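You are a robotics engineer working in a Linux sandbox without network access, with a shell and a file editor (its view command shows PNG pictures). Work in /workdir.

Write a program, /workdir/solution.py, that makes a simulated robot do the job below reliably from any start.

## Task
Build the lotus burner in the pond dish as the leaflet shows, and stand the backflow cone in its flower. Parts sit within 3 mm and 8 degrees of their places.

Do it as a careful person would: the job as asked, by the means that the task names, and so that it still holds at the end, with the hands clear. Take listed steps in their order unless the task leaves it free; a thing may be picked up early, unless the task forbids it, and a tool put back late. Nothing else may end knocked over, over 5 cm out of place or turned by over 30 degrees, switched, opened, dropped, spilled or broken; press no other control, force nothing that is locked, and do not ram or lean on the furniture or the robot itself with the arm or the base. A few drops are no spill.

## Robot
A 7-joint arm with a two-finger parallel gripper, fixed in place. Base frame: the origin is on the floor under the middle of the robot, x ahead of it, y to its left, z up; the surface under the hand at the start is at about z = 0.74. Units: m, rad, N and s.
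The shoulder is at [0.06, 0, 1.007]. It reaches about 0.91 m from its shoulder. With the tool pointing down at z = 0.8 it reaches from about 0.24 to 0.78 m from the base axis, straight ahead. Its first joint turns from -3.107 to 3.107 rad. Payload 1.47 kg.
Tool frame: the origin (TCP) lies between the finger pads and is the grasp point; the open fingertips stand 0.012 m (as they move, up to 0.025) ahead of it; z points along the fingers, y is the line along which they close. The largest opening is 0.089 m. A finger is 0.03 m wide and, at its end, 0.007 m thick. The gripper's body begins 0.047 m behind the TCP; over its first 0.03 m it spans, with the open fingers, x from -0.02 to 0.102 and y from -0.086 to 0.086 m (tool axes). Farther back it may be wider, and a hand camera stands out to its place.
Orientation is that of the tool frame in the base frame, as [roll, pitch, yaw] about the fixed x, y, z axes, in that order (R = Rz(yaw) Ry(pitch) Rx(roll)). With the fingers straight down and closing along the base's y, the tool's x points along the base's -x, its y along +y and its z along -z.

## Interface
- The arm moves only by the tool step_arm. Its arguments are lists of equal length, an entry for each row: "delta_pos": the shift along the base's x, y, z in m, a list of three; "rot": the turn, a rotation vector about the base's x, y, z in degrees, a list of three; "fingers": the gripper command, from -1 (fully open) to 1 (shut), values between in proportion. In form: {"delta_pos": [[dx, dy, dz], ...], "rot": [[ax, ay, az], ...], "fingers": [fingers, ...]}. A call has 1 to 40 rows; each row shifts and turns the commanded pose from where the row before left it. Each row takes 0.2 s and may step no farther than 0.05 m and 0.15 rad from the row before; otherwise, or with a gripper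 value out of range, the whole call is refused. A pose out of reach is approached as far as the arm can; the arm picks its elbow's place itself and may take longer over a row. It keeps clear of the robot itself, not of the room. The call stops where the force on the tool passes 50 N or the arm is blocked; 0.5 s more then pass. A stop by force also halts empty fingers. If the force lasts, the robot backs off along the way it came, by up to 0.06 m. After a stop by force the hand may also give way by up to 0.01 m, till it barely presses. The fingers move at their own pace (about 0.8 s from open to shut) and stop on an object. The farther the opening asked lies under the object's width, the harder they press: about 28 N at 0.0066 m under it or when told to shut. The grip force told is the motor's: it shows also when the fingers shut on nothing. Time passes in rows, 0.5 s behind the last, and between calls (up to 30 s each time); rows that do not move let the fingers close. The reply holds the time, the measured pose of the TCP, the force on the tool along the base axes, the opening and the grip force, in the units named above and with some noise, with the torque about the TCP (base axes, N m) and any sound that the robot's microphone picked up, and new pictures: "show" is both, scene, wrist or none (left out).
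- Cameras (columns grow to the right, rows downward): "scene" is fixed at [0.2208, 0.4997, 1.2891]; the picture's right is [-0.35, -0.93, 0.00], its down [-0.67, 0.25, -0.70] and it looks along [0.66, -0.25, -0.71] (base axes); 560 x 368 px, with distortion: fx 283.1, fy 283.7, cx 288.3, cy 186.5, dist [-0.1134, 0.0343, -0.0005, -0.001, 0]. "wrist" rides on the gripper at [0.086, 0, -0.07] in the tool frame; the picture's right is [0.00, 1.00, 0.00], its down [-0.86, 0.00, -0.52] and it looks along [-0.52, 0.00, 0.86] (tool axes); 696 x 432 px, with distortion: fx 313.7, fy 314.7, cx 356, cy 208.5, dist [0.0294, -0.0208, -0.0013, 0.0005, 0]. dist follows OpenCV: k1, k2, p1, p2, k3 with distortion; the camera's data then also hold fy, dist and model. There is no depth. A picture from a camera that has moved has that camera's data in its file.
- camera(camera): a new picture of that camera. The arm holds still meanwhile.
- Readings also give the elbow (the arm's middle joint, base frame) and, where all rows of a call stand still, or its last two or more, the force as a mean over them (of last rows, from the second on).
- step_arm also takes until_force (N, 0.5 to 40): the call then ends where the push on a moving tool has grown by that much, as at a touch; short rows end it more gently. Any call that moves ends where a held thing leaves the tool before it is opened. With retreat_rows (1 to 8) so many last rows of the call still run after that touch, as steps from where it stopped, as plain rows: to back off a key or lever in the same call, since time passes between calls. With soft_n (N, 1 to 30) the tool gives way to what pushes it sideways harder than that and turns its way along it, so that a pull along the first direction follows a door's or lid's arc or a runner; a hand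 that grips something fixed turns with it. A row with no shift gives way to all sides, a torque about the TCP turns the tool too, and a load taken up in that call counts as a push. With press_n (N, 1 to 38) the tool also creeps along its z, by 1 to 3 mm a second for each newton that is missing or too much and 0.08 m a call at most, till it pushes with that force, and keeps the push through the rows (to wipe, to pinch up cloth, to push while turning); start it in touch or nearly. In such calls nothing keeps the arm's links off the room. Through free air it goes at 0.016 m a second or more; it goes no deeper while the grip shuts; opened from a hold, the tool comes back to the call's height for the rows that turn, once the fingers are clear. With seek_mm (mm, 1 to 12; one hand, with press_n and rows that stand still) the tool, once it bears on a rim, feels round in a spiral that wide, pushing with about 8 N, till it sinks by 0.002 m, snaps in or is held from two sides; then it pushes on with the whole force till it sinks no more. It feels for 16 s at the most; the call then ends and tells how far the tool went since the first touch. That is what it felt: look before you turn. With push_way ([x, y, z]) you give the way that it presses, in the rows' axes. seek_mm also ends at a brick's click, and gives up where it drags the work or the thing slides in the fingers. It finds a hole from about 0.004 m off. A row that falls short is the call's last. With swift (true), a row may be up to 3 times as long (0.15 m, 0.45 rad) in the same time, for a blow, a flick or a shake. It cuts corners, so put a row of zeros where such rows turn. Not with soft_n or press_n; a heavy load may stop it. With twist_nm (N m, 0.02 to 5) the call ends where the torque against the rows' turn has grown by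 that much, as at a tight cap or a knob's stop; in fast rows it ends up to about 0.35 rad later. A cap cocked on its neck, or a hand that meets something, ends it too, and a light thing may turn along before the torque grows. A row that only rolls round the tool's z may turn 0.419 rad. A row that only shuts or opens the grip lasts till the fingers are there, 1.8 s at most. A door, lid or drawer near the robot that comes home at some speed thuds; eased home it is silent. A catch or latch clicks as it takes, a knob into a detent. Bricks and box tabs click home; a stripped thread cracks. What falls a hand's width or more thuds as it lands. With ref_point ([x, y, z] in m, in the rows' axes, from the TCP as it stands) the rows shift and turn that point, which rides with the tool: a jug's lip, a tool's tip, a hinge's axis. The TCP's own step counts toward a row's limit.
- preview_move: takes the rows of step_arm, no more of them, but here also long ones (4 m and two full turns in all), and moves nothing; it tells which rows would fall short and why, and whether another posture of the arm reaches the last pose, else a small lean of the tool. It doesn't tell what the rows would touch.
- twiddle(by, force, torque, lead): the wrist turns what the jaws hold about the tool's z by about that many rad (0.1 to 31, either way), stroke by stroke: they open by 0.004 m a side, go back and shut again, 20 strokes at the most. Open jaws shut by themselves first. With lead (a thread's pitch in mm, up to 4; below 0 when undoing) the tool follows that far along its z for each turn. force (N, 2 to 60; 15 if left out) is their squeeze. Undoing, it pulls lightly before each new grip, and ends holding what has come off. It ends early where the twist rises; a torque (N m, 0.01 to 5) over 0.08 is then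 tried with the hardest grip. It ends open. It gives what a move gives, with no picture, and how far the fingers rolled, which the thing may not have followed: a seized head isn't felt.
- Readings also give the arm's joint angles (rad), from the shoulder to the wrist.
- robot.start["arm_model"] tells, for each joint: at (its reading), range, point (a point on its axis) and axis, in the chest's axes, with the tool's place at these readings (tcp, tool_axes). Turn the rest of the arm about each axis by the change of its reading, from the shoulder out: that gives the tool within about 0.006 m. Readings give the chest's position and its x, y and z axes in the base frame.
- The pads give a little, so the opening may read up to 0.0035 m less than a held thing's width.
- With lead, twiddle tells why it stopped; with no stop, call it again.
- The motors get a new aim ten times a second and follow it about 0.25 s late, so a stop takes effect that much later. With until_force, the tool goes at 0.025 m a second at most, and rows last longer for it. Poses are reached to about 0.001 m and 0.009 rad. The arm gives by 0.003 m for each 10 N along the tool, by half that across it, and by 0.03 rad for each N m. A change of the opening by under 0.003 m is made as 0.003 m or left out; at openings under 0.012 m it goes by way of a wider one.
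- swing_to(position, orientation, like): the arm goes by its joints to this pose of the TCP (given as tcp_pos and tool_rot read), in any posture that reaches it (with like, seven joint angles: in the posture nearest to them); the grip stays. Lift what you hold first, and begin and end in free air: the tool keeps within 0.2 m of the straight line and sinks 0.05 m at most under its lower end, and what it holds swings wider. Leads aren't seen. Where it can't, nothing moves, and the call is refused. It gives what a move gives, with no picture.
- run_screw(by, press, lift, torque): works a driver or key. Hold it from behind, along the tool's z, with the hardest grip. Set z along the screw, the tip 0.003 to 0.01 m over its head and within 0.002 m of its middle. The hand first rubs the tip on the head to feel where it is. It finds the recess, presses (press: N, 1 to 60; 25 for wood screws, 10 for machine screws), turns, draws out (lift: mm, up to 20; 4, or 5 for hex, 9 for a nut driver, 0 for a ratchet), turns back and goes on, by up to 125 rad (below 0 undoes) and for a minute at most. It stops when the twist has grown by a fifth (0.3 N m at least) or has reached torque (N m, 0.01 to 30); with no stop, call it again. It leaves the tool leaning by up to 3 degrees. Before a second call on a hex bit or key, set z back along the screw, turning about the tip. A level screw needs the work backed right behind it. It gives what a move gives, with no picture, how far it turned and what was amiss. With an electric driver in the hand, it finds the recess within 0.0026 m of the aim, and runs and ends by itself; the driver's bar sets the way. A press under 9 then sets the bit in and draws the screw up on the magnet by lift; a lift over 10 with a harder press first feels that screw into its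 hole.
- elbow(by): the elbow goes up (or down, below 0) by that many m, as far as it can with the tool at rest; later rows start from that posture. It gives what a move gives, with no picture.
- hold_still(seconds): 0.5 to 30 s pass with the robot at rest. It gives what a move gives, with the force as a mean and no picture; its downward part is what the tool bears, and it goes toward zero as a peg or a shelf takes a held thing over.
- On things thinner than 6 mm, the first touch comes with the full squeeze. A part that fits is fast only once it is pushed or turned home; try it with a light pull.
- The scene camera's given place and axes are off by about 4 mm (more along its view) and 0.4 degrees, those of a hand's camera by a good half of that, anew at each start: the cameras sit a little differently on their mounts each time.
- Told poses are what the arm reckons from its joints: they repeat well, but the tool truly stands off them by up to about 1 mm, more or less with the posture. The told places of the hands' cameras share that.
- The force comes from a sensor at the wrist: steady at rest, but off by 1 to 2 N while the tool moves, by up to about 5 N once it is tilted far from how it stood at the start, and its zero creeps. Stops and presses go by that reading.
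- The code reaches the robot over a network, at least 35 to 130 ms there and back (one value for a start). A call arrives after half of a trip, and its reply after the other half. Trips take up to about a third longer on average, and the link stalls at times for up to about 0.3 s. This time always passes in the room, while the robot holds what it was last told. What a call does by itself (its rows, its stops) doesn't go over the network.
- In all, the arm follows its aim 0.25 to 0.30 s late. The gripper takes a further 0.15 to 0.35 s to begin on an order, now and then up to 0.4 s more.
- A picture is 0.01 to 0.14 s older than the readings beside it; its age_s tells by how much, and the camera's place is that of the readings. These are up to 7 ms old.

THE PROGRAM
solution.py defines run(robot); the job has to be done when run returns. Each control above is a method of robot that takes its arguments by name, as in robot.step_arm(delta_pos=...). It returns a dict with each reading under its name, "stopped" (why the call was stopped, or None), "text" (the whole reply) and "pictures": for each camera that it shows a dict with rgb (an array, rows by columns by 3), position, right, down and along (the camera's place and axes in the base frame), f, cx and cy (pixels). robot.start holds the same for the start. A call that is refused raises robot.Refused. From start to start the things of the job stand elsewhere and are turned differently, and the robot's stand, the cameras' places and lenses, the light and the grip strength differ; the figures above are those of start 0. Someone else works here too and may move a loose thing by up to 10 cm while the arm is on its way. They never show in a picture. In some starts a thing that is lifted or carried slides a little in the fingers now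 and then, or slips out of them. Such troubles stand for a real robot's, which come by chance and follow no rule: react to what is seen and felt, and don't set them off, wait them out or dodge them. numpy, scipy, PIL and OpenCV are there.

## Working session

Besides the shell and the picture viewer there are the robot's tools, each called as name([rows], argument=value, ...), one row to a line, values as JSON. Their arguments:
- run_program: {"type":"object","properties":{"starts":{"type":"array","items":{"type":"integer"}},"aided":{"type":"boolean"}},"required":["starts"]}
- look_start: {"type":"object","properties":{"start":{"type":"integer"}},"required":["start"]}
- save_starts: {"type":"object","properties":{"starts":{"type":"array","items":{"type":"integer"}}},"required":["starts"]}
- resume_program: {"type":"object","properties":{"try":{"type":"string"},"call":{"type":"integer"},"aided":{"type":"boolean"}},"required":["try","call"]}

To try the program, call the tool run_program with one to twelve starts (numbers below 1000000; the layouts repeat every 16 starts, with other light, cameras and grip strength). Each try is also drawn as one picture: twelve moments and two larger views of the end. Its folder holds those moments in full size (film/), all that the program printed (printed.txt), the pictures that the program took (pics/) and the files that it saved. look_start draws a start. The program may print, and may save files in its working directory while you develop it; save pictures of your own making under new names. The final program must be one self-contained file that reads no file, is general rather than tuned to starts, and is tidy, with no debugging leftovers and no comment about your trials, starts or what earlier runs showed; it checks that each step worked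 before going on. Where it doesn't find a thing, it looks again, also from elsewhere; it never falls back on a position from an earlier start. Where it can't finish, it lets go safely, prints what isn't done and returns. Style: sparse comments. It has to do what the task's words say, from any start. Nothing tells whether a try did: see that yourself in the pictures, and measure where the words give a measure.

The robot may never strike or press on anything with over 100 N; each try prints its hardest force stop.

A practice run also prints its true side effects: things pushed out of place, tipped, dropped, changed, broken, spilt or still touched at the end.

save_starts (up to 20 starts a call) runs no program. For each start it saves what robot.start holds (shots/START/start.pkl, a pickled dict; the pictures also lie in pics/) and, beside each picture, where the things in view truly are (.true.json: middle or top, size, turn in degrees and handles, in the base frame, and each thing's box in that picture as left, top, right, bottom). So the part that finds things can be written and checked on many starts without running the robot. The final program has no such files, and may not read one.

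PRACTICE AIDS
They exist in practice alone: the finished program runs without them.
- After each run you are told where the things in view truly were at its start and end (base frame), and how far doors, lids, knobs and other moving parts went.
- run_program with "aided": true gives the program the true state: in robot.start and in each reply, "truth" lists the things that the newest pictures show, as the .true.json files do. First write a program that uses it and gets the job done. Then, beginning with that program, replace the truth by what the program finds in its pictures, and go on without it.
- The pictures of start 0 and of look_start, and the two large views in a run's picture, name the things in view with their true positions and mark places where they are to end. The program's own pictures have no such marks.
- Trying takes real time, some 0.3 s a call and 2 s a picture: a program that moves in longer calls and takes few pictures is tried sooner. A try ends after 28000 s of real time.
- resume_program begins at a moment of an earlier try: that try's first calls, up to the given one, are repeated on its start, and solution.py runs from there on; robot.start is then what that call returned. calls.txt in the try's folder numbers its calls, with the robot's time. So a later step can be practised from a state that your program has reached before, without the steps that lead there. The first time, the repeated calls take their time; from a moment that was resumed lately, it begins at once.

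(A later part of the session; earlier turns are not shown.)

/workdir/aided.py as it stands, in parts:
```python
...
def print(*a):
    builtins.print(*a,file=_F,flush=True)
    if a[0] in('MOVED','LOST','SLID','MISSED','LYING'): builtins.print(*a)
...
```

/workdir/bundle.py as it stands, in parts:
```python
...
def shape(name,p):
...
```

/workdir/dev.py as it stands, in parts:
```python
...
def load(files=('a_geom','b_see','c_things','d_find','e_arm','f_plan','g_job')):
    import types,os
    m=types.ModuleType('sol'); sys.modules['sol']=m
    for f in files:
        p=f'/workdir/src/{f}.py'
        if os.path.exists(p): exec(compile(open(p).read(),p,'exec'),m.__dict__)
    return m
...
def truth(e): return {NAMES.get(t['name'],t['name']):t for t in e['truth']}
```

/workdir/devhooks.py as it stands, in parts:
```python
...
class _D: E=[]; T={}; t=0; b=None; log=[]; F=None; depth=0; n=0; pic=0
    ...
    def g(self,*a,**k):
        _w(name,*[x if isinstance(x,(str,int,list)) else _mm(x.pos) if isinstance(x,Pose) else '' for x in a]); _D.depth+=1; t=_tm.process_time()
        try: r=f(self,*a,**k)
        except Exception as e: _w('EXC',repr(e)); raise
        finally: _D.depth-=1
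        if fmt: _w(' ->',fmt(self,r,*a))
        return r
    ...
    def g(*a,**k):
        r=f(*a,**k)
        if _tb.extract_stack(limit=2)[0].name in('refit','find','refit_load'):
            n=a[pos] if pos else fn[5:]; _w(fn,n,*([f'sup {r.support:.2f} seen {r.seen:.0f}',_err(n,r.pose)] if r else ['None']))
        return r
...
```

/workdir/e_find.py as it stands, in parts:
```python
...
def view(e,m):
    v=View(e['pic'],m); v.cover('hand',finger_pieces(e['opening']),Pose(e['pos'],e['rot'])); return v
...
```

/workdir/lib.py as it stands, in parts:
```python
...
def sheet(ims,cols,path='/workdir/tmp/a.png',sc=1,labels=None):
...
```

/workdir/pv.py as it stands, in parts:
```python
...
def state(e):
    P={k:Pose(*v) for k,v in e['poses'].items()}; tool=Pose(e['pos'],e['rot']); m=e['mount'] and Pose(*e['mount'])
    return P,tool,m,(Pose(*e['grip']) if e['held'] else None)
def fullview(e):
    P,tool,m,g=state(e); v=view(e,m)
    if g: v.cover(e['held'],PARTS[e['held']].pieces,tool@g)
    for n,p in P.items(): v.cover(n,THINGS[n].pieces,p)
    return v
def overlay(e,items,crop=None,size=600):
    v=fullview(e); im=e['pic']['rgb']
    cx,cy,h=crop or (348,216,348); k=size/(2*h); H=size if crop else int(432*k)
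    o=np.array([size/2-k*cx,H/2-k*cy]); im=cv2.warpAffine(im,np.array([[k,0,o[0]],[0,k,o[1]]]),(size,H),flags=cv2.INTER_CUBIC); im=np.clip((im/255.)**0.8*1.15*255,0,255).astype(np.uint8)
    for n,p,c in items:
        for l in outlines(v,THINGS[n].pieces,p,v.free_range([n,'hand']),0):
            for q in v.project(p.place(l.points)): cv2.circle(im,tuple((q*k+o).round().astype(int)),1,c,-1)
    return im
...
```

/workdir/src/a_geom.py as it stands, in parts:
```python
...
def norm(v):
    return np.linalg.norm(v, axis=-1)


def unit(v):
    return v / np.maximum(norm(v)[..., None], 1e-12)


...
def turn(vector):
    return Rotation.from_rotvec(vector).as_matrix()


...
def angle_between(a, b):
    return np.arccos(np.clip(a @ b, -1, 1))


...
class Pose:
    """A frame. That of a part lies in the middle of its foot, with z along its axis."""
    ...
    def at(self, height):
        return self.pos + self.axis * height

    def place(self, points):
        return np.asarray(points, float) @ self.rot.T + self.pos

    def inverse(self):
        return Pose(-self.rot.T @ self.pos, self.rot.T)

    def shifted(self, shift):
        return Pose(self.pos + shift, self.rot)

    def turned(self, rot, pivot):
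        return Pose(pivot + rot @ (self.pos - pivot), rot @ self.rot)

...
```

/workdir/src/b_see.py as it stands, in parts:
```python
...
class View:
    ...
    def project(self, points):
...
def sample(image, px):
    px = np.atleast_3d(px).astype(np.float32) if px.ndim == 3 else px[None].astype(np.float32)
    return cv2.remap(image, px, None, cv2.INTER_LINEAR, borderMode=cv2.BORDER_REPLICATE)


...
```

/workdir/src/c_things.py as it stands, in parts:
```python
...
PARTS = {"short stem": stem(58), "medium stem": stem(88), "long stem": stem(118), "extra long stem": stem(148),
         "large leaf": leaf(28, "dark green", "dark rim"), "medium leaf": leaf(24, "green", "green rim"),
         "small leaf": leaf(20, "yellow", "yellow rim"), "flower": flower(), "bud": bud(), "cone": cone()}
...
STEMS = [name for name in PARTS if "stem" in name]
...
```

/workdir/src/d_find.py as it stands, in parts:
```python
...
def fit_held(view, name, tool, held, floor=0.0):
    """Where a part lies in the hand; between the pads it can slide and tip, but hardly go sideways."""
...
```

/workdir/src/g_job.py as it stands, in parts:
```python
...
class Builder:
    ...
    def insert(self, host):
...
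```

```bash
cd /workdir && cat dev.py e_find.py e_close.py lib.py | head -150
```

```text
import sys,glob,pickle,numpy as np,cv2,importlib.util
from lib import sheet,log
import lib
def load(files=('a_geom','b_see','c_things','d_find','e_arm','f_plan','g_job')):
    import types,os
    m=types.ModuleType('sol'); sys.modules['sol']=m
    for f in files:
        p=f'/workdir/src/{f}.py'
        if os.path.exists(p): exec(compile(open(p).read(),p,'exec'),m.__dict__)
    return m
RUNS=['009_start0']+sorted(p.split('/')[-2] for p in glob.glob('/workdir/runs/01[01]_*/log.pkl'))
NAMES={'large lotus leaf':'large leaf','medium lotus leaf':'medium leaf','small lotus leaf':'small leaf','lotus flower':'flower','lotus bud':'bud','backflow cone':'cone','pond dish':'dish','stem rack':'rack'}
def truth(e): return {NAMES.get(t['name'],t['name']):t for t in e['truth']}
from dev import *
import time
S=load(); from sol import *
def tpose(t): return standing(t['centre'],np.radians(t['yaw']),t['foot_top_z'][0])
def mountof(L): return calibrate([e['pic'] for e in L[:3]],Pose(L[2]['pos'],L[2]['rot']))
def view(e,m):
    v=View(e['pic'],m); v.cover('hand',finger_pieces(e['opening']),Pose(e['pos'],e['rot'])); return v
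if __name__=='__main__':
  for run in RUNS[int(sys.argv[1])::int(sys.argv[2])]:
    L=log(run); m=mountof(L); V=[view(e,m) for e in L[:3]]; T={}; t0=time.time(); out=[]
    for e in L[3::-1]: T.update(truth(e))
    def note(n,f):
        if f is None: out.append(n+':None'); return
        if n not in T: out.append(n+':?'); return
        t=tpose(T[n]); 
        if n=='leaflet': t=Pose(t.place([0,-.0965,0]),t.rot)
        d=norm((f.pose.pos-t.pos)[:2])*1000; a=np.degrees(turn_between(t.rot,f.pose.rot)[2]); a=(a+90)%180-90 if n=='rack' else a
        out.append(f"{n[:3]+n[-1]} {d:.1f}"+(f"/{a:.0f}" if n not in PARTS else '')+f" {f.support:.2f}"[:1]+f"{f.support:.2f}"[1:]+('!!!' if d>(15 if n=='leaflet' else 3) else ''))
        if n=='leaflet': out.append(str(((f.pose.pos-t.pos)@t.rot*1000).round()[:2]))
        for v in V: v.cover(n,THINGS[n].pieces,f.pose)
    note('leaflet',find_leaflet(V)); note('dish',find_dish(V)); f=find_rack(V); note('rack',f)
    for n,g in find_stems(V,f.pose,STEMS).items(): note(n,g)
    for n in PARTS:
        if n not in STEMS: note(n,find_standing(V,n))
    print(run[4:],'|'.join(out),round(time.time()-t0),flush=True)
from e_find import *
def covered(e,m,skip=()):
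    v=view(e,m)
    for n,t in truth(e).items():
        if n!='leaflet' and t['tilt']<15: v.cover(n,THINGS[n].pieces,tpose(t))
    return v
def draw(v,e,name,f,R=None,floor=0,ign=()):
    th=THINGS[name]; h=getattr(th,'height',.02); c=f.pose.at(h/2); R=R or max(h*.6,getattr(th,'radius',.11)*1.4); uv=v.project(c); r=R*314/((c-v.camera.pos)@v.camera.axis); k=150/r
    im=cv2.warpAffine(e['pic']['rgb'],np.array([[k,0,150-k*uv[0]],[0,k,150-k*uv[1]]]),(300,300),flags=cv2.INTER_CUBIC); im=np.clip((im/255.)**0.8*1.15*255,0,255).astype(np.uint8)
    for l in outlines(v,th.pieces,f.pose,v.free_range([name,*ign]),floor):
        for q in v.project(f.pose.place(l.points)): cv2.circle(im,tuple(((q-uv)*k+150).round().astype(int)),1,(0,0,255),-1)
    return im
if __name__=='__main__':
  rng=np.random.default_rng(1); res=[]
  for run in RUNS[int(sys.argv[1])::int(sys.argv[2])]:
    L=log(run); m=mountof(L); held={}; sv={}
    for e in L[3:]:
        if ' ' not in e['tag']: continue
        tag,n=e['tag'].split(' ',1); T=truth(e); tool=Pose(e['pos'],e['rot'])
        if n not in T or T[n]['tilt']>15: continue
        v=covered(e,m); t=tpose(T[n]); P=PARTS[n]; tc=np.array(T[n]['centre']); H=T[n]['size'][2]
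        def rec(kind,n,f,tc,H,tilt,ign=(),floor=0):
            res.append(dict(kind=kind,n=n,run=run,tag=e['tag'],err=(f.pose.at(H/2)-tc)*1000,errt=(f.pose.at(H/2)-tc)@tool.rot*1000,tilt=np.degrees(f.pose.tilt),tt=tilt,s=f.support,seen=f.seen,doubt=f.doubt(f.pose.pos)*1000,im=cv2.imencode('.jpg',draw(v,e,n,f,ign=ign,floor=floor))[1]))
        if tag in('pre','open'):
            g=standing(t.pos+rng.normal(size=3)*(.002 if tag=='pre' else .001),rng.uniform(0,6) if tag=='pre' else np.radians(T[n]['yaw']),t.pos[2])
            f=fit_planted([v],n,g,play=.0015) if n in STEMS else fit_standing([v],n,g); rec(tag,n,f,tc,H,T[n]['tilt'],floor=.76*(n in STEMS))
        if tag=='grip': held[n]=tool.inverse()@t
        if tag=='hover' and n in held:
            g=held[n]; g=g.turned(turn(rng.normal(size=3)*[.03*(n not in STEMS),.06,0]),g.at(P.grip_height)).shifted(rng.normal(size=3)*[.002,0,.002])
            if angle_between(held[n].axis,-UP)>.55: continue
            k,f=fit_held(v,n,tool,g); rec(tag,n,f,tc,H,T[n]['tilt'],['hand']); res[-1]['gain']=f.support-k.support; res[-1]['moved']=norm(g.pos-held[n].pos)*1000
            k,f=fit_held(v,n,tool,held[n]); rec('kept',n,k,tc,H,T[n]['tilt'],['hand']); res[-1]['gain']=f.support-k.support; res[-1]['moved']=norm(k.pose.pos-f.pose.pos)*1000
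        if tag=='hover' and 'dish' in T:
            d=tpose(T['dish']); f=fit_flat([v],'dish',standing(d.pos+rng.normal(size=3)*.001,np.radians(T['dish']['yaw']+rng.normal())),.002,.02,300); rec('dish','dish',f,np.array(T['dish']['centre']),.034,0); res[-1]['tilt']=np.degrees(turn_between(d.rot,f.pose.rot)[2])
        if tag=='post' and (n in STEMS or n=='bud') and 'dish' in T:
            f=fit_planted([v],n,place_of(n,tpose(T['dish']))); rec(tag,n,f,tc,H,T[n]['tilt'],floor=.774)
  pickle.dump(res,open(f'tmp/res{sys.argv[1]}.pkl','wb'))
import numpy as np, cv2, json, pickle
from scipy.spatial.transform import Rotation as Rot
def K(p): return np.array([[p['f'],0,p['cx']],[0,p.get('fy',p['f']),p['cy']],[0,0,1.]])
def Rc(p): return np.array([p['right'],p['down'],p['along']],float)
def rays(p,uv):
    uv=np.asarray(uv,float).reshape(-1,1,2)
    n=cv2.undistortPoints(uv,K(p),np.asarray(p['dist'],float)).reshape(-1,2)
    return np.c_[n,np.ones(len(n))]@Rc(p)
def onz(p,uv,z):
    d=rays(p,uv); o=np.asarray(p['position'],float)
    return o+d*((z-o[2])/d[:,2])[:,None]
def proj(p,P):
    c=(np.asarray(P,float).reshape(-1,3)-p['position'])@Rc(p).T
    return cv2.projectPoints(c,np.zeros(3),np.zeros(3),K(p),np.asarray(p['dist'],float))[0].reshape(-1,2)
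def start(s): return pickle.load(open(f'/workdir/shots/{s}/start.pkl','rb'))
def loadpic(path):
    p=json.load(open(path.replace('.png','.json')))
    for k in ['position','right','down','along','dist']: p[k]=np.array(p[k],float)
    p['rgb']=np.ascontiguousarray(cv2.imread(path)[:,:,::-1])
    return p
def warp(p,o,u,v,w,h,res):
    X,Y=np.meshgrid((np.arange(w)+0.5)*res,(np.arange(h)+0.5)*res)
    P=np.asarray(o)+X.reshape(-1,1)*np.asarray(u)+Y.reshape(-1,1)*np.asarray(v)
    c=(P-p['position'])@Rc(p).T
    x,y=c[:,0]/c[:,2],c[:,1]/c[:,2]; k1,k2,p1,p2,k3=p['dist']; r=x*x+y*y; g=1+k1*r+k2*r*r
    m=np.c_[p['f']*(x*g+2*p1*x*y+p2*(r+2*x*x))+p['cx'],p['fy']*(y*g+p1*(r+2*y*y)+2*p2*x*y)+p['cy']].astype(np.float32).reshape(h,w,2)
    return cv2.remap(p['rgb'],m[...,0],m[...,1],cv2.INTER_CUBIC)
def side(p,c,z0,z1,half=0.035,res=0.00015,gain=1.5):
    d=np.array([c[0],c[1],0])-np.r_[p['position'][:2],0]; d/=np.linalg.norm(d); u=np.cross(d,[0,0,1])
    im=warp(p,np.array([c[0],c[1],z1])-u*half,u,[0,0,-1],int(2*half/res),int((z1-z0)/res),res)
    im=np.ascontiguousarray(np.clip(im[:,:,::-1]*gain,0,255).astype(np.uint8))
    for z in np.arange(np.ceil(z0*200)/200,z1,0.005):
        y=int((z1-z)/res); cv2.line(im,(0,y),(im.shape[1],y),(255,255,255),1) if round(z*1000)%10==0 else cv2.line(im,(0,y),(40,y),(255,255,255),1); cv2.putText(im,'%d'%round(z*1000),(0,y-2),0,0.4,(0,255,255))
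    for x in np.arange(-0.03,0.031,0.005):
        X=int((x+half)/res); cv2.line(im,(X,0),(X,im.shape[0] if round(x*1000)%10==0 else 20),(255,255,255),1)
    return im
def top(p,c,z,half=0.1,res=0.0003,yaw=0,gain=1.2,grid=0.01):
    u=np.array([np.cos(yaw),np.sin(yaw),0]); v=np.array([np.sin(yaw),-np.cos(yaw),0]); n=int(2*half/res)
    im=warp(p,np.array([c[0],c[1],z])-u*half-v*half,u,v,n,n,res)
    im=np.ascontiguousarray(np.clip(im[:,:,::-1]*gain,0,255).astype(np.uint8))
    if grid:
      for x in np.arange(-np.floor(half/grid)*grid,half,grid):
        X=int((x+half)/res); col=(255,255,255) if abs(x)>1e-6 else (0,0,255)
        o=im.copy(); cv2.line(o,(X,0),(X,n),col,1); cv2.line(o,(0,X),(n,X),col,1); im=cv2.addWeighted(im,0.6,o,0.4,0)
    return im
def log(run):
    L=pickle.load(open(f'/workdir/runs/{run}/log.pkl','rb'))
    for e in L: e['pic']['rgb']=np.ascontiguousarray(cv2.imdecode(e['pic']['png'],1)[:,:,::-1])
    return L
def sheet(ims,cols,path='/workdir/tmp/a.png',sc=1,labels=None):
    out=[]
    for i,im in enumerate(ims):
        im=np.ascontiguousarray(im[:,:,::-1]) if im.ndim==3 else cv2.cvtColor(im,cv2.COLOR_GRAY2BGR)
        if sc!=1: im=cv2.resize(im,None,fx=sc,fy=sc,interpolation=cv2.INTER_CUBIC if sc>1 else cv2.INTER_AREA)
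        if labels: cv2.putText(im,str(labels[i]),(3,13),0,0.45,(0,255,255),1)
        out.append(im)
    H=max(i.shape[0] for i in out); W=max(i.shape[1] for i in out)
    out=[cv2.copyMakeBorder(i,0,H-i.shape[0],0,W-i.shape[1],0) for i in out]
    while len(out)%cols: out.append(np.zeros_like(out[0]))
    cv2.imwrite(path,np.vstack([np.hstack(out[i:i+cols]) for i in range(0,len(out),cols)]))
```

```bash
cd /workdir && export OMP_NUM_THREADS=1 OPENBLAS_NUM_THREADS=1; awk '$1>=78 && $1<=112' runs/015_start3/trace.txt | cut -c1-170
```

```text
  78  143.4     sits_on [617.2 424.4 746.0]
  79  144.2      PIC 21
  79  144.2      fit_held extra long stem sup 0.52 seen 131 err[0.0 -0.4 -0.1] tilt 0.1/0
  79  144.2      -> True
  79  144.2     -> (True, '[0.2 0.3 -0.1]')
  79  144.2   let_go [617.2 424.4 746.0] 
  82  149.7   take medium stem [556.1 162.0 760.0]
  85  155.8    swing [603.7 559.8 893.1] True 1.1 dq 0.05
  86  156.6    PIC 22
  86  156.6    fit_flat rack sup 0.69 seen 55 err[0.2 0.7 0.0] tilt 0.0/0
  86  156.6    fit_planted medium stem sup 0.53 seen 116 err[0.6 0.4 -0.1] tilt 0.1/0
  88  161.1    PIC 23
  88  161.1    fit_flat rack sup 0.68 seen 65 err[0.1 0.3 0.0] tilt 0.0/0
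  88  161.1    fit_planted medium stem sup 0.38 seen 160 err[-0.2 0.1 -0.1] tilt 0.1/0
  89  162.2    grasp medium stem
  90  163.4     -> (0.012, 'lean -32')
  92  166.6   set_on 1
  93  168.6    swing [513.5 475.7 932.1] True 1.1 dq 0.05
  96  174.3    swing [561.5 145.4 974.5] True 1.1 dq 0.01
  97  175.2    swing [561.5 145.4 934.5] True 1.1 dq 0.0
  98  176.0    PIC 24
  98  176.0    fit_held medium stem sup 0.31 seen 185 err[0.9 -0.9 0.1] tilt 0.6/0
  98  176.0    fit_flat dish sup 0.74 seen 232 err[0.4 0.7 0.0] tilt 0.0/0
  99  177.1    insert 1
 101  181.8     PIC 25
 101  181.8     fit_held medium stem sup 0.32 seen 186 err[1.7 -4.3 2.2] tilt 2.0/1 BAD
 101  181.8     fit_flat dish sup 0.69 seen 288 err[0.1 0.7 0.0] tilt 0.0/0
 103  186.0     text ['stopped in row 12: the force on the tool changed b'] [561.6 150.6 843.5] open 0.012 F [-0.3, 0.3, 0.1]
 105  188.5     PIC 26
 105  188.5     fit_held medium stem sup 0.30 seen 186 err[0.3 -3.8 1.8] tilt 1.6/6 BAD
 105  188.5     fit_flat dish sup 0.70 seen 288 err[-0.5 0.6 0.0] tilt 0.0/0
 108  193.9     text ['stopped in row 13: the force on the tool changed b'] [561.6 150.7 843.2] open 0.012 F [-0.5, 0.1, 0.3]
 110  196.3     PIC 27
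 110  196.3     fit_held medium stem sup 0.30 seen 190 err[1.7 -6.0 3.1] tilt 1.4/5 BAD
 110  196.3     fit_flat dish sup 0.69 seen 292 err[-0.6 0.9 0.0] tilt 0.0/0
 112  199.4     text ['stopped in row 7: the force on the tool changed by'] [561.1 153.2 853.2] open 0.012 F [-1.5, 0.5, -0.3]
```

```bash
cd /workdir && export OMP_NUM_THREADS=1 OPENBLAS_NUM_THREADS=1; python3 pv.py 015_start3 23 24 25 28 crop=356,260,170 raw
```

```text
(no output)
```

View /workdir/tmp/a.png

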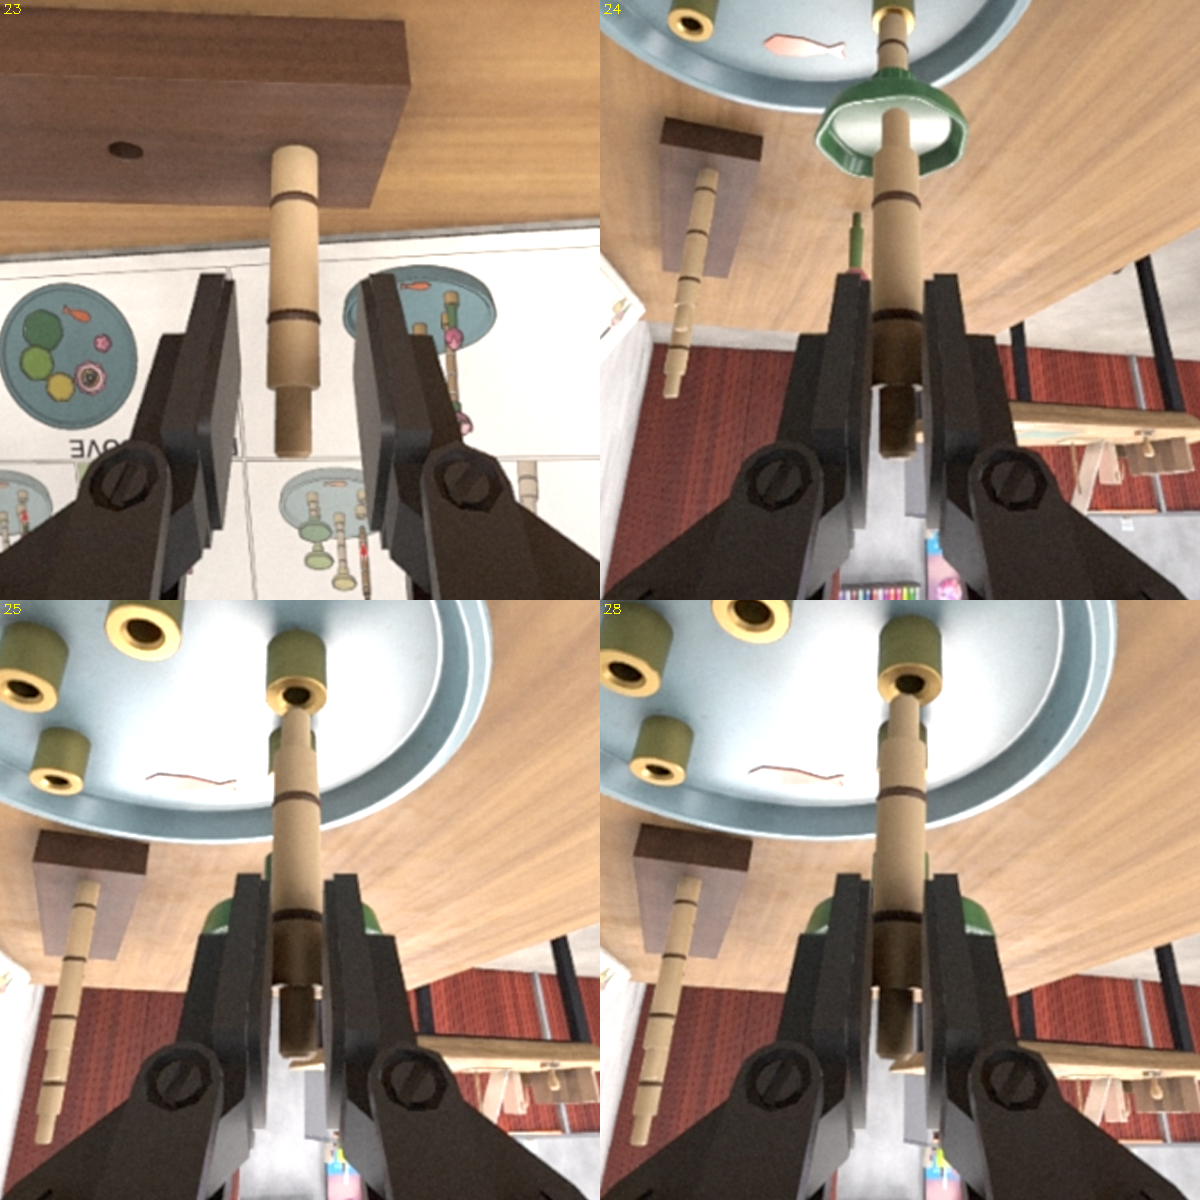

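```bash
cd /workdir && export OMP_NUM_THREADS=1 OPENBLAS_NUM_THREADS=1
cat > e_slide.py <<'E'
from pv import *
for run in sys.argv[1:]:
    L=log(run); last=None
    for i,e in enumerate(L):
        n=e['held']; T=truth(e)
        if not n or n not in T: last=None; continue
        tool=Pose(e['pos'],e['rot']); c=tool.inverse().place(T[n]['centre'])*1000
        if last is not None and last[0]==n and norm(c-last[1])>1.0: print(run,i,n,np.round(c-last[1],1),'tilt',last[2],'->',T[n]['tilt'],'lean %.0f'%np.degrees(np.arcsin(tool.rot[2,0])),'z %.3f'%tool.pos[2])
        last=(n,c,T[n]['tilt'])
print(T.get('dish'))
E
python3 e_slide.py 015_start1 015_start3 015_start4 015_start10 015_start11 015_start13 013_start0 013_start3 013_start11 013_start4
```

```text
015_start1 9 short stem [-0.3 -1.1 -0. ] tilt 1 -> 2 lean -26 z 0.815
015_start1 25 medium stem [-0.5  0.3  0.9] tilt 1 -> 1 lean -32 z 0.863
015_start1 44 small leaf [ 0.1 -0.7 -0.9] tilt 1 -> 1 lean -1 z 0.906
015_start3 26 medium stem [ 1.5 -0.6 -1.1] tilt 1 -> 6 lean -29 z 0.860
015_start3 28 medium stem [ 0.4  0.9 -1.1] tilt 5 -> 7 lean -31 z 0.859
015_start3 35 medium stem [-0.4 -1.   0.4] tilt 5 -> 5 lean -34 z 0.858
015_start3 36 medium stem [ 0.1  0.4 -1.3] tilt 5 -> 5 lean -34 z 0.858
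015_start3 57 small leaf [ 1.  -0.3  1. ] tilt 1 -> 0 lean -0 z 0.905
015_start3 69 flower [-0.4 -1.1 -0.5] tilt 1 -> 1 lean 1 z 0.940
015_start3 74 bud [ 0.6  1.  -0.1] tilt 1 -> 0 lean -24 z 0.855
015_start3 76 bud [ 1.2 -0.1  0.3] tilt 1 -> 1 lean -24 z 0.855
015_start3 79 bud [ 1.5 -0.4 -0. ] tilt 1 -> 12 lean -12 z 0.879
015_start3 80 bud [ 0.8  0.2 -0.9] tilt 12 -> 0 lean -24 z 0.880
015_start4 25 extra long stem [-1.1 -0.7 -0.7] tilt 0 -> 1 lean 24 z 0.885
015_start4 29 medium stem [-0.3  1.1 -0. ] tilt 0 -> 1 lean 31 z 0.869
015_start4 66 bud [ 0.6  0.4 -1.1] tilt 0 -> 1 lean -24 z 0.841
015_start10 27 medium leaf [ 0.8  0.6 -0.4] tilt 0 -> 1 lean 1 z 0.875
015_start10 51 flower [ 0.8 -0.8  0.3] tilt 0 -> 0 lean -1 z 0.959
015_start11 20 extra long stem [ 0.2 -1.  -0.6] tilt 0 -> 0 lean 8 z 0.908
015_start11 21 extra long stem [-0.8  0.7  0.4] tilt 0 -> 1 lean 8 z 0.887
015_start13 37 long stem [-0.  -1.2  0.5] tilt 0 -> 1 lean -1 z 0.894
015_start13 44 small leaf [-0.1  0.1 -1. ] tilt 1 -> 1 lean 8 z 0.906
013_start0 33 small leaf [ 0.9 -0.5 -0.3] tilt 1 -> 1 lean 15 z 0.925
013_start0 38 extra long stem [ 0.  -0.8 -0.8] tilt 1 -> 1 lean -1 z 0.922
013_start0 55 bud [-0.9 -0.6  0. ] tilt 4 -> 3 lean -16 z 0.860
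013_start0 63 cone [-0.7  0.5  0.7] tilt 1 -> 1 lean 0 z 0.973
013_start11 8 short stem [-0.6 -0.9 -0. ] tilt 0 -> 0 lean 0 z 0.834
013_start11 18 extra long stem [ 0.1  1.1 -0.4] tilt 0 -> 0 lean 9 z 0.908
013_start11 32 long stem [ 0.7 -0.4  0.6] tilt 0 -> 0 lean 8 z 0.900
013_start11 53 bud [ 1.6  0.1 -0. ] tilt 1 -> 14 lean -21 z 0.859
013_start4 16 short stem [-0.4 -0.4  0.8] tilt 0 -> 0 lean -24 z 0.820
{'name': 'pond dish', 'centre': [0.706, 0.09, 0.757], 'size': [0.196, 0.196, 0.034], 'yaw': -49.0, 'tilt': 0, 'foot_top_z': [0.74, 0.774]}
```

```bash
cd /workdir && export OMP_NUM_THREADS=1 OPENBLAS_NUM_THREADS=1; python3 pv.py 015_start3 24 25 26 27 crop=353,250,120
```

```text
(no output)
```

View /workdir/tmp/a.png

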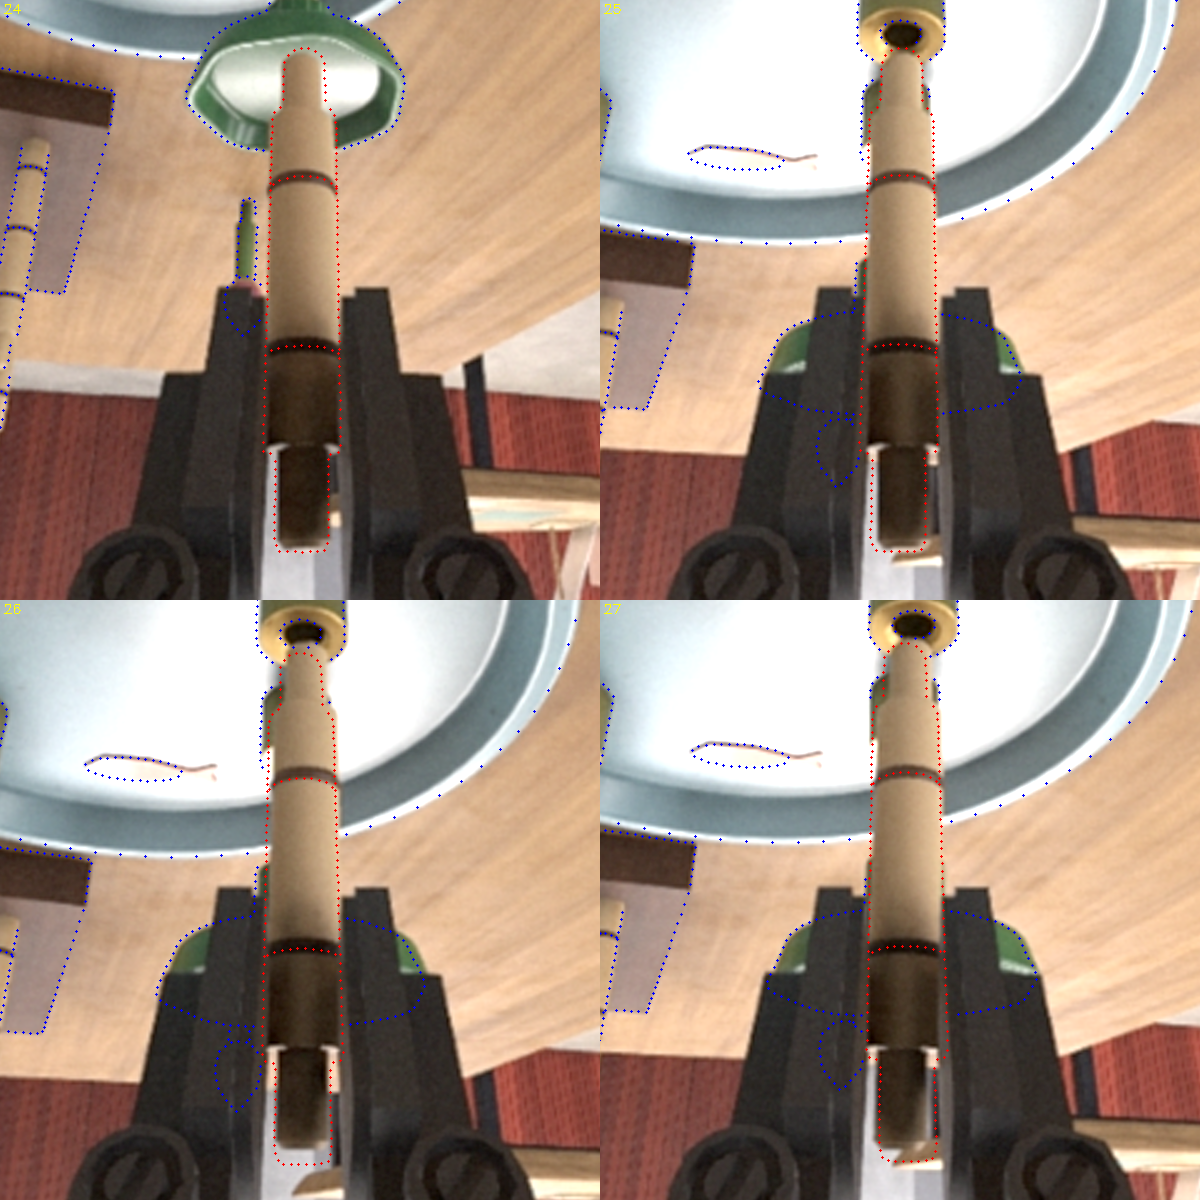

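```bash
cd /workdir && export OMP_NUM_THREADS=1 OPENBLAS_NUM_THREADS=1; cat > mkheld.py <<'E'
"""collect pictures of held parts before any contact, with the grasp-time grip as reference -> tmp/held.pkl"""
from pv import *
out=[]
for d in sorted(sum([glob.glob(f'runs/{b}_start*') for b in sys.argv[1].split(',')],[])):
    L=log(d[5:]); ref=None
    for i,e in enumerate(L):
        n=e['held']; T=truth(e)
        if not n: ref=None; continue
        if ref is None: ref=(e['grip'],i)
        if i-ref[1]<2 and n in T and T[n]['tilt']<=2:
            p=dict(e['pic']); p.pop('rgb'); out.append(dict(e,pic=p,grip=ref[0],run=d[5:],i=i))
pickle.dump(out,open('tmp/held.pkl','wb')); print(len(out))
E
python3 mkheld.py 013,015
cat > vheld.py <<'E'
from pv import *
H=pickle.load(open('tmp/held.pkl','rb')); ims=[]; lab=[]
for e in [e for e in H if sys.argv[1] in e['held']][int(sys.argv[2])::int(sys.argv[3])][:18]:
    e['pic']['rgb']=cv2.imdecode(e['pic']['png'],1)[:,:,::-1].copy(); P,tool,m,g=state(e); v=fullview(e); n=e['held']
    px=v.project((tool@g).place(np.vstack([p.points for p in PARTS[n].pieces]))); c=(px.min(0)+px.max(0))/2; h=(px.max(0)-px.min(0)).max()/2+12
    im=overlay(e,[(n,tool@g,(255,0,0))] if len(sys.argv)>4 else [],(*c,h),420); ims.append(im[:,110:310] if 'stem' in n or n=='bud' else im); lab.append(f"{e['run'][1:3]}s{e['run'][9:]} {e['i']} {np.degrees(np.arcsin(tool.rot[2,0])):.0f}")
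sheet(ims,6 if ims[0].shape[1]<300 else 4,'tmp/a.png',1,lab)
E
python3 vheld.py bud 0 1 o
```

```text
188
```

View /workdir/tmp/a.png

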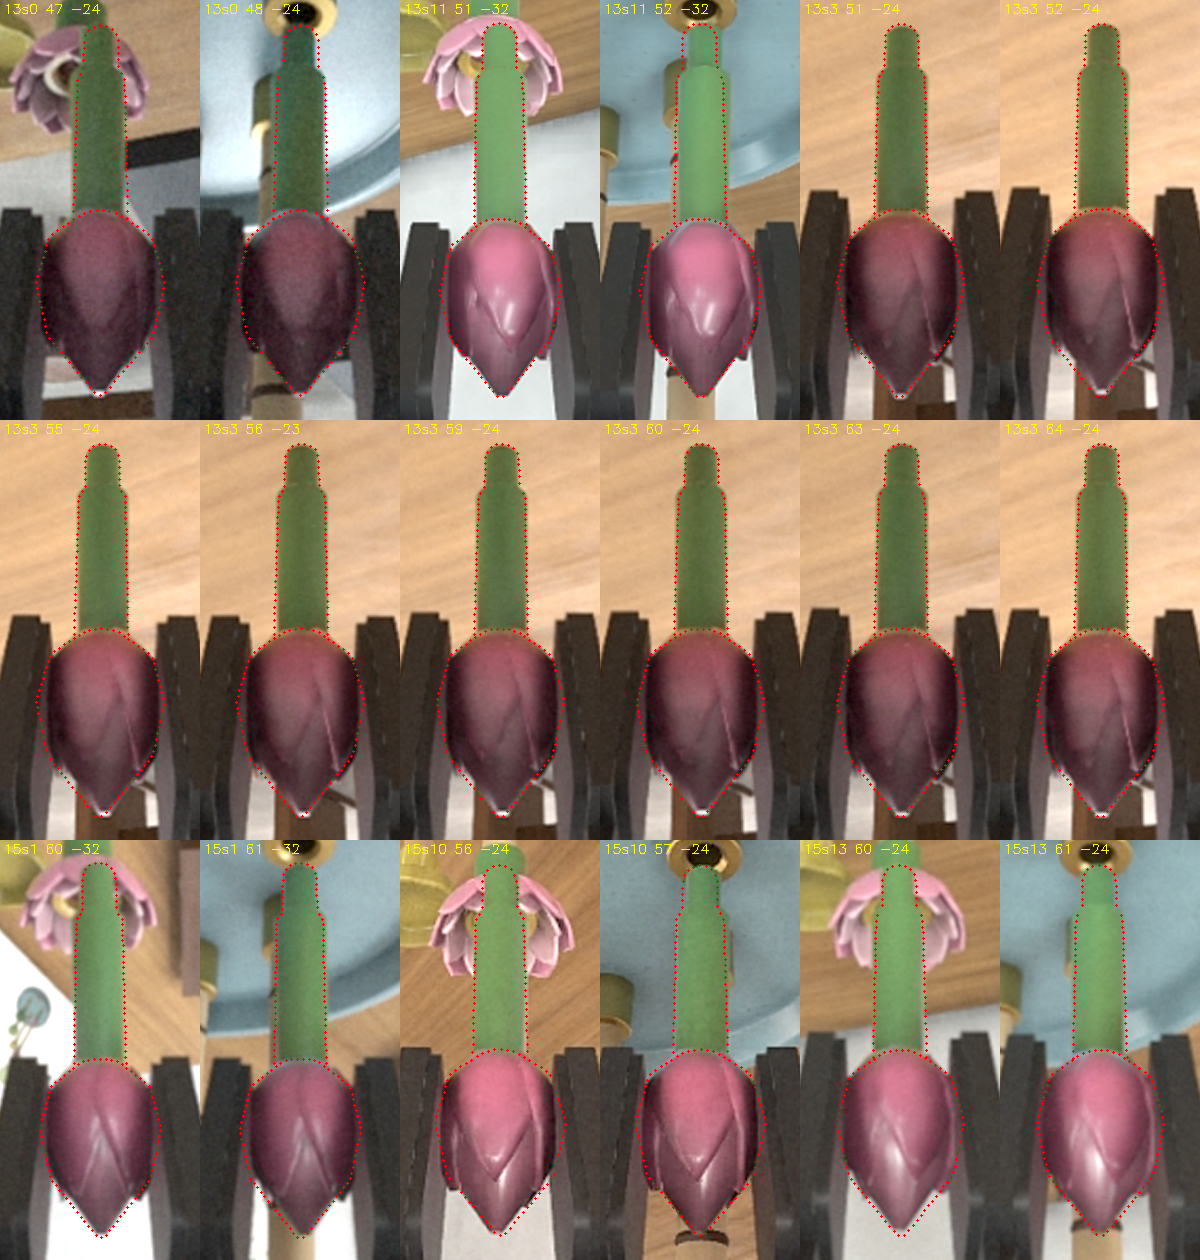

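```bash
cd /workdir && export OMP_NUM_THREADS=1 OPENBLAS_NUM_THREADS=1; cat > e_held.py <<'E'
from pv import *
import sol
from multiprocessing import Pool
H=pickle.load(open('tmp/held.pkl','rb'))
def one(k):
    e=H[k]; e['pic']['rgb']=cv2.imdecode(e['pic']['png'],1)[:,:,::-1].copy(); P,tool,m,g=state(e); v=fullview(e); n=e['held']; part=PARTS[n]; rng=np.random.default_rng(k); out=[]
    for mode in range(3):
        h=g
        if mode: h=g.turned(turn(rng.normal(size=3)*[.03*(n not in STEMS),.07,0]),g.at(part.grip_height)).shifted(rng.normal(size=3)*[.002,0,.002])
        f=fit_held(v,n,tool,h); d=(f.pose.pos-(tool@g).pos); x=unit(tool.rot[:,0]*[1,1,0])
        out.append((d@x*1000,d@tool.rot[:,1]*1000,d[2]*1000,np.degrees(angle_between(f.pose.axis,(tool@g).axis)),f.support))
    del e['pic']['rgb']
    return out
if __name__=='__main__':
    keys=sys.argv[1].split(',') if len(sys.argv)>1 else ['stem','leaf','flower','bud','cone']
    for key in keys:
        K=[k for k,e in enumerate(H) if key in e['held']]
        with Pool(2) as p: R=np.array(p.map(one,K))
        for lab,r in(('null',R[:,0]),('pert',R[:,1:].reshape(-1,5))):
            h=norm(r[:,:2]); print(f"{key:6s} {lab} n{len(r)} mean {np.round(r[:,:3].mean(0),2)} sd {np.round(r[:,:3].std(0),2)} horiz p50/90/max {np.round(np.percentile(h,[50,90,100]),1)} tilt {np.round(np.percentile(r[:,3],[50,90,100]),1)} sup min/med {np.round(np.percentile(r[:,4],[0,50]),2)}")
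        w=np.argsort(-norm(R[:,:,:2]).max(1))[:4]; print('   worst',[(H[K[i]]['run'],H[K[i]]['i'],round(norm(R[i,:,:2]).max(),1)) for i in w])
E
time python3 e_held.py
```

```text
stem   null n88 mean [-0.04  0.    0.05] sd [0.46 0.37 0.43] horiz p50/90/max [0.5 0.8 2.1] tilt [0.1 0.5 2.6] sup min/med [0.27 0.48]
stem   pert n176 mean [-0.05 -0.02 -0.11] sd [0.62 0.45 1.01] horiz p50/90/max [0.6 1.2 2.1] tilt [0.5 1.9 4. ] sup min/med [0.29 0.48]
   worst [('015_start1', 8, np.float64(2.1)), ('015_start4', 52, np.float64(1.8)), ('013_start0', 7, np.float64(1.6)), ('015_start10', 20, np.float64(1.5))]
leaf   null n49 mean [ 0.08 -0.15 -0.18] sd [0.3  0.63 0.28] horiz p50/90/max [0.3 0.6 4.1] tilt [0.3 0.6 7.5] sup min/med [0.47 0.6 ]
leaf   pert n98 mean [-0.1  -0.12 -0.36] sd [0.58 0.7  0.52] horiz p50/90/max [0.5 1.1 4.1] tilt [0.8 1.5 7.6] sup min/med [0.45 0.6 ]
   worst [('015_start3', 43, np.float64(4.1)), ('015_start4', 46, np.float64(2.6)), ('013_start0', 13, np.float64(1.6)), ('015_start1', 42, np.float64(1.4))]
flower null n15 mean [0.06 0.13 0.09] sd [0.14 0.77 0.21] horiz p50/90/max [0.3 0.5 2.9] tilt [0.2 0.4 4.5] sup min/med [0.43 0.48]
flower pert n30 mean [0.18 0.17 0.18] sd [0.37 0.83 0.38] horiz p50/90/max [0.5 1.1 2.9] tilt [0.8 2.  4.6] sup min/med [0.42 0.47]
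   worst [('015_start10', 50, np.float64(2.9)), ('013_start11', 46, np.float64(1.1)), ('015_start4', 58, np.float64(1.1)), ('013_start11', 47, np.float64(1.0))]
bud    null n24 mean [ 0.12 -0.03 -0.02] sd [0.3  0.75 0.19] horiz p50/90/max [0.4 1.3 2.1] tilt [0.4 0.8 2.1] sup min/med [0.44 0.52]
bud    pert n48 mean [ 0.25 -0.09 -0.19] sd [0.76 0.82 0.4 ] horiz p50/90/max [0.7 1.8 2.8] tilt [0.9 2.6 4.6] sup min/med [0.41 0.53]
   worst [('015_start3', 85, np.float64(2.8)), ('015_start10', 56, np.float64(2.6)), ('015_start3', 86, np.float64(2.4)), ('013_start11', 52, np.float64(1.6))]
cone   null n12 mean [ 0.11 -0.26  0.04] sd [0.31 0.45 0.19] horiz p50/90/max [0.3 0.9 1.5] tilt [0.3 2.  2.6] sup min/med [0.61 0.7 ]
cone   pert n24 mean [ 0.32 -0.2   0.33] sd [0.75 0.59 1.16] horiz p50/90/max [1.  1.5 2.1] tilt [1.3 2.6 3.3] sup min/med [0.61 0.72]
   worst [('015_start10', 63, np.float64(2.1)), ('015_start4', 70, np.float64(1.5)), ('015_start1', 74, np.float64(1.5)), ('015_start4', 71, np.float64(1.4))]
real	0m16.471s
user	0m28.166s
sys	0m2.828s
```

```bash
cd /workdir && export OMP_NUM_THREADS=1 OPENBLAS_NUM_THREADS=1; cp -r src src_v1; cat > tmp/hsv.py <<'E'
import sys; sys.path.insert(0,'/workdir')
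from pv import *
H=pickle.load(open('tmp/held.pkl','rb'))
rows=[];rows2=[];rows3=[]
for e in H[::1]:
    n=e['held']
    if 'stem' not in n and n!='bud': continue
    e['pic']['rgb']=cv2.imdecode(e['pic']['png'],1)[:,:,::-1].copy(); P,tool,m,g=state(e); v=view(e,m); p=tool@g; h=PARTS[n].height
    f=lambda q:sample(v.hsv,v.project(np.array(q)))[0]
    y=tool.rot[:,1]
    if n=='bud': rows3+=list(f([p.at(.076),p.at(.072)+y*.004,p.at(.060)+y*.008]))
    else:
        rows+=list(f([p.at(h-.004),p.at(h-.009)+y*.002,p.at(h-.018)+y*.003])); rows2+=list(f([tool.place([0,s*.010,.012]) for s in(1,-1)]))
    del e['pic']['rgb']
for r in(rows,rows2,rows3): print(np.round(np.percentile(r,[1,5,25,50,75,95,99],axis=0).T,2))
E
python3 tmp/hsv.py; python3 vheld.py stem 0 5 o
```

```text
[[26.17 28.91 30.96 32.64 33.85 35.66 38.21]
 [ 0.32  0.36  0.4   0.45  0.52  0.65  0.7 ]
 [ 0.15  0.19  0.32  0.45  0.65  0.91  1.04]]
[[-2.9320e+01 -1.1000e+00  2.0970e+01  2.9110e+01  3.7940e+01  5.5170e+01
   1.6935e+02]
 [ 2.0000e-02  3.0000e-02  7.0000e-02  1.2000e-01  1.7000e-01  2.8000e-01
   3.5000e-01]
 [ 1.8000e-01  1.9000e-01  2.4000e-01  2.7000e-01  3.1000e-01  3.6000e-01
   3.9000e-01]]
[[-22.56 -21.72 -19.14 -11.13  -3.38   2.67   4.55]
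 [  0.32   0.34   0.39   0.43   0.52   0.63   0.66]
 [  0.21   0.22   0.3    0.48   0.63   0.77   0.85]]
```

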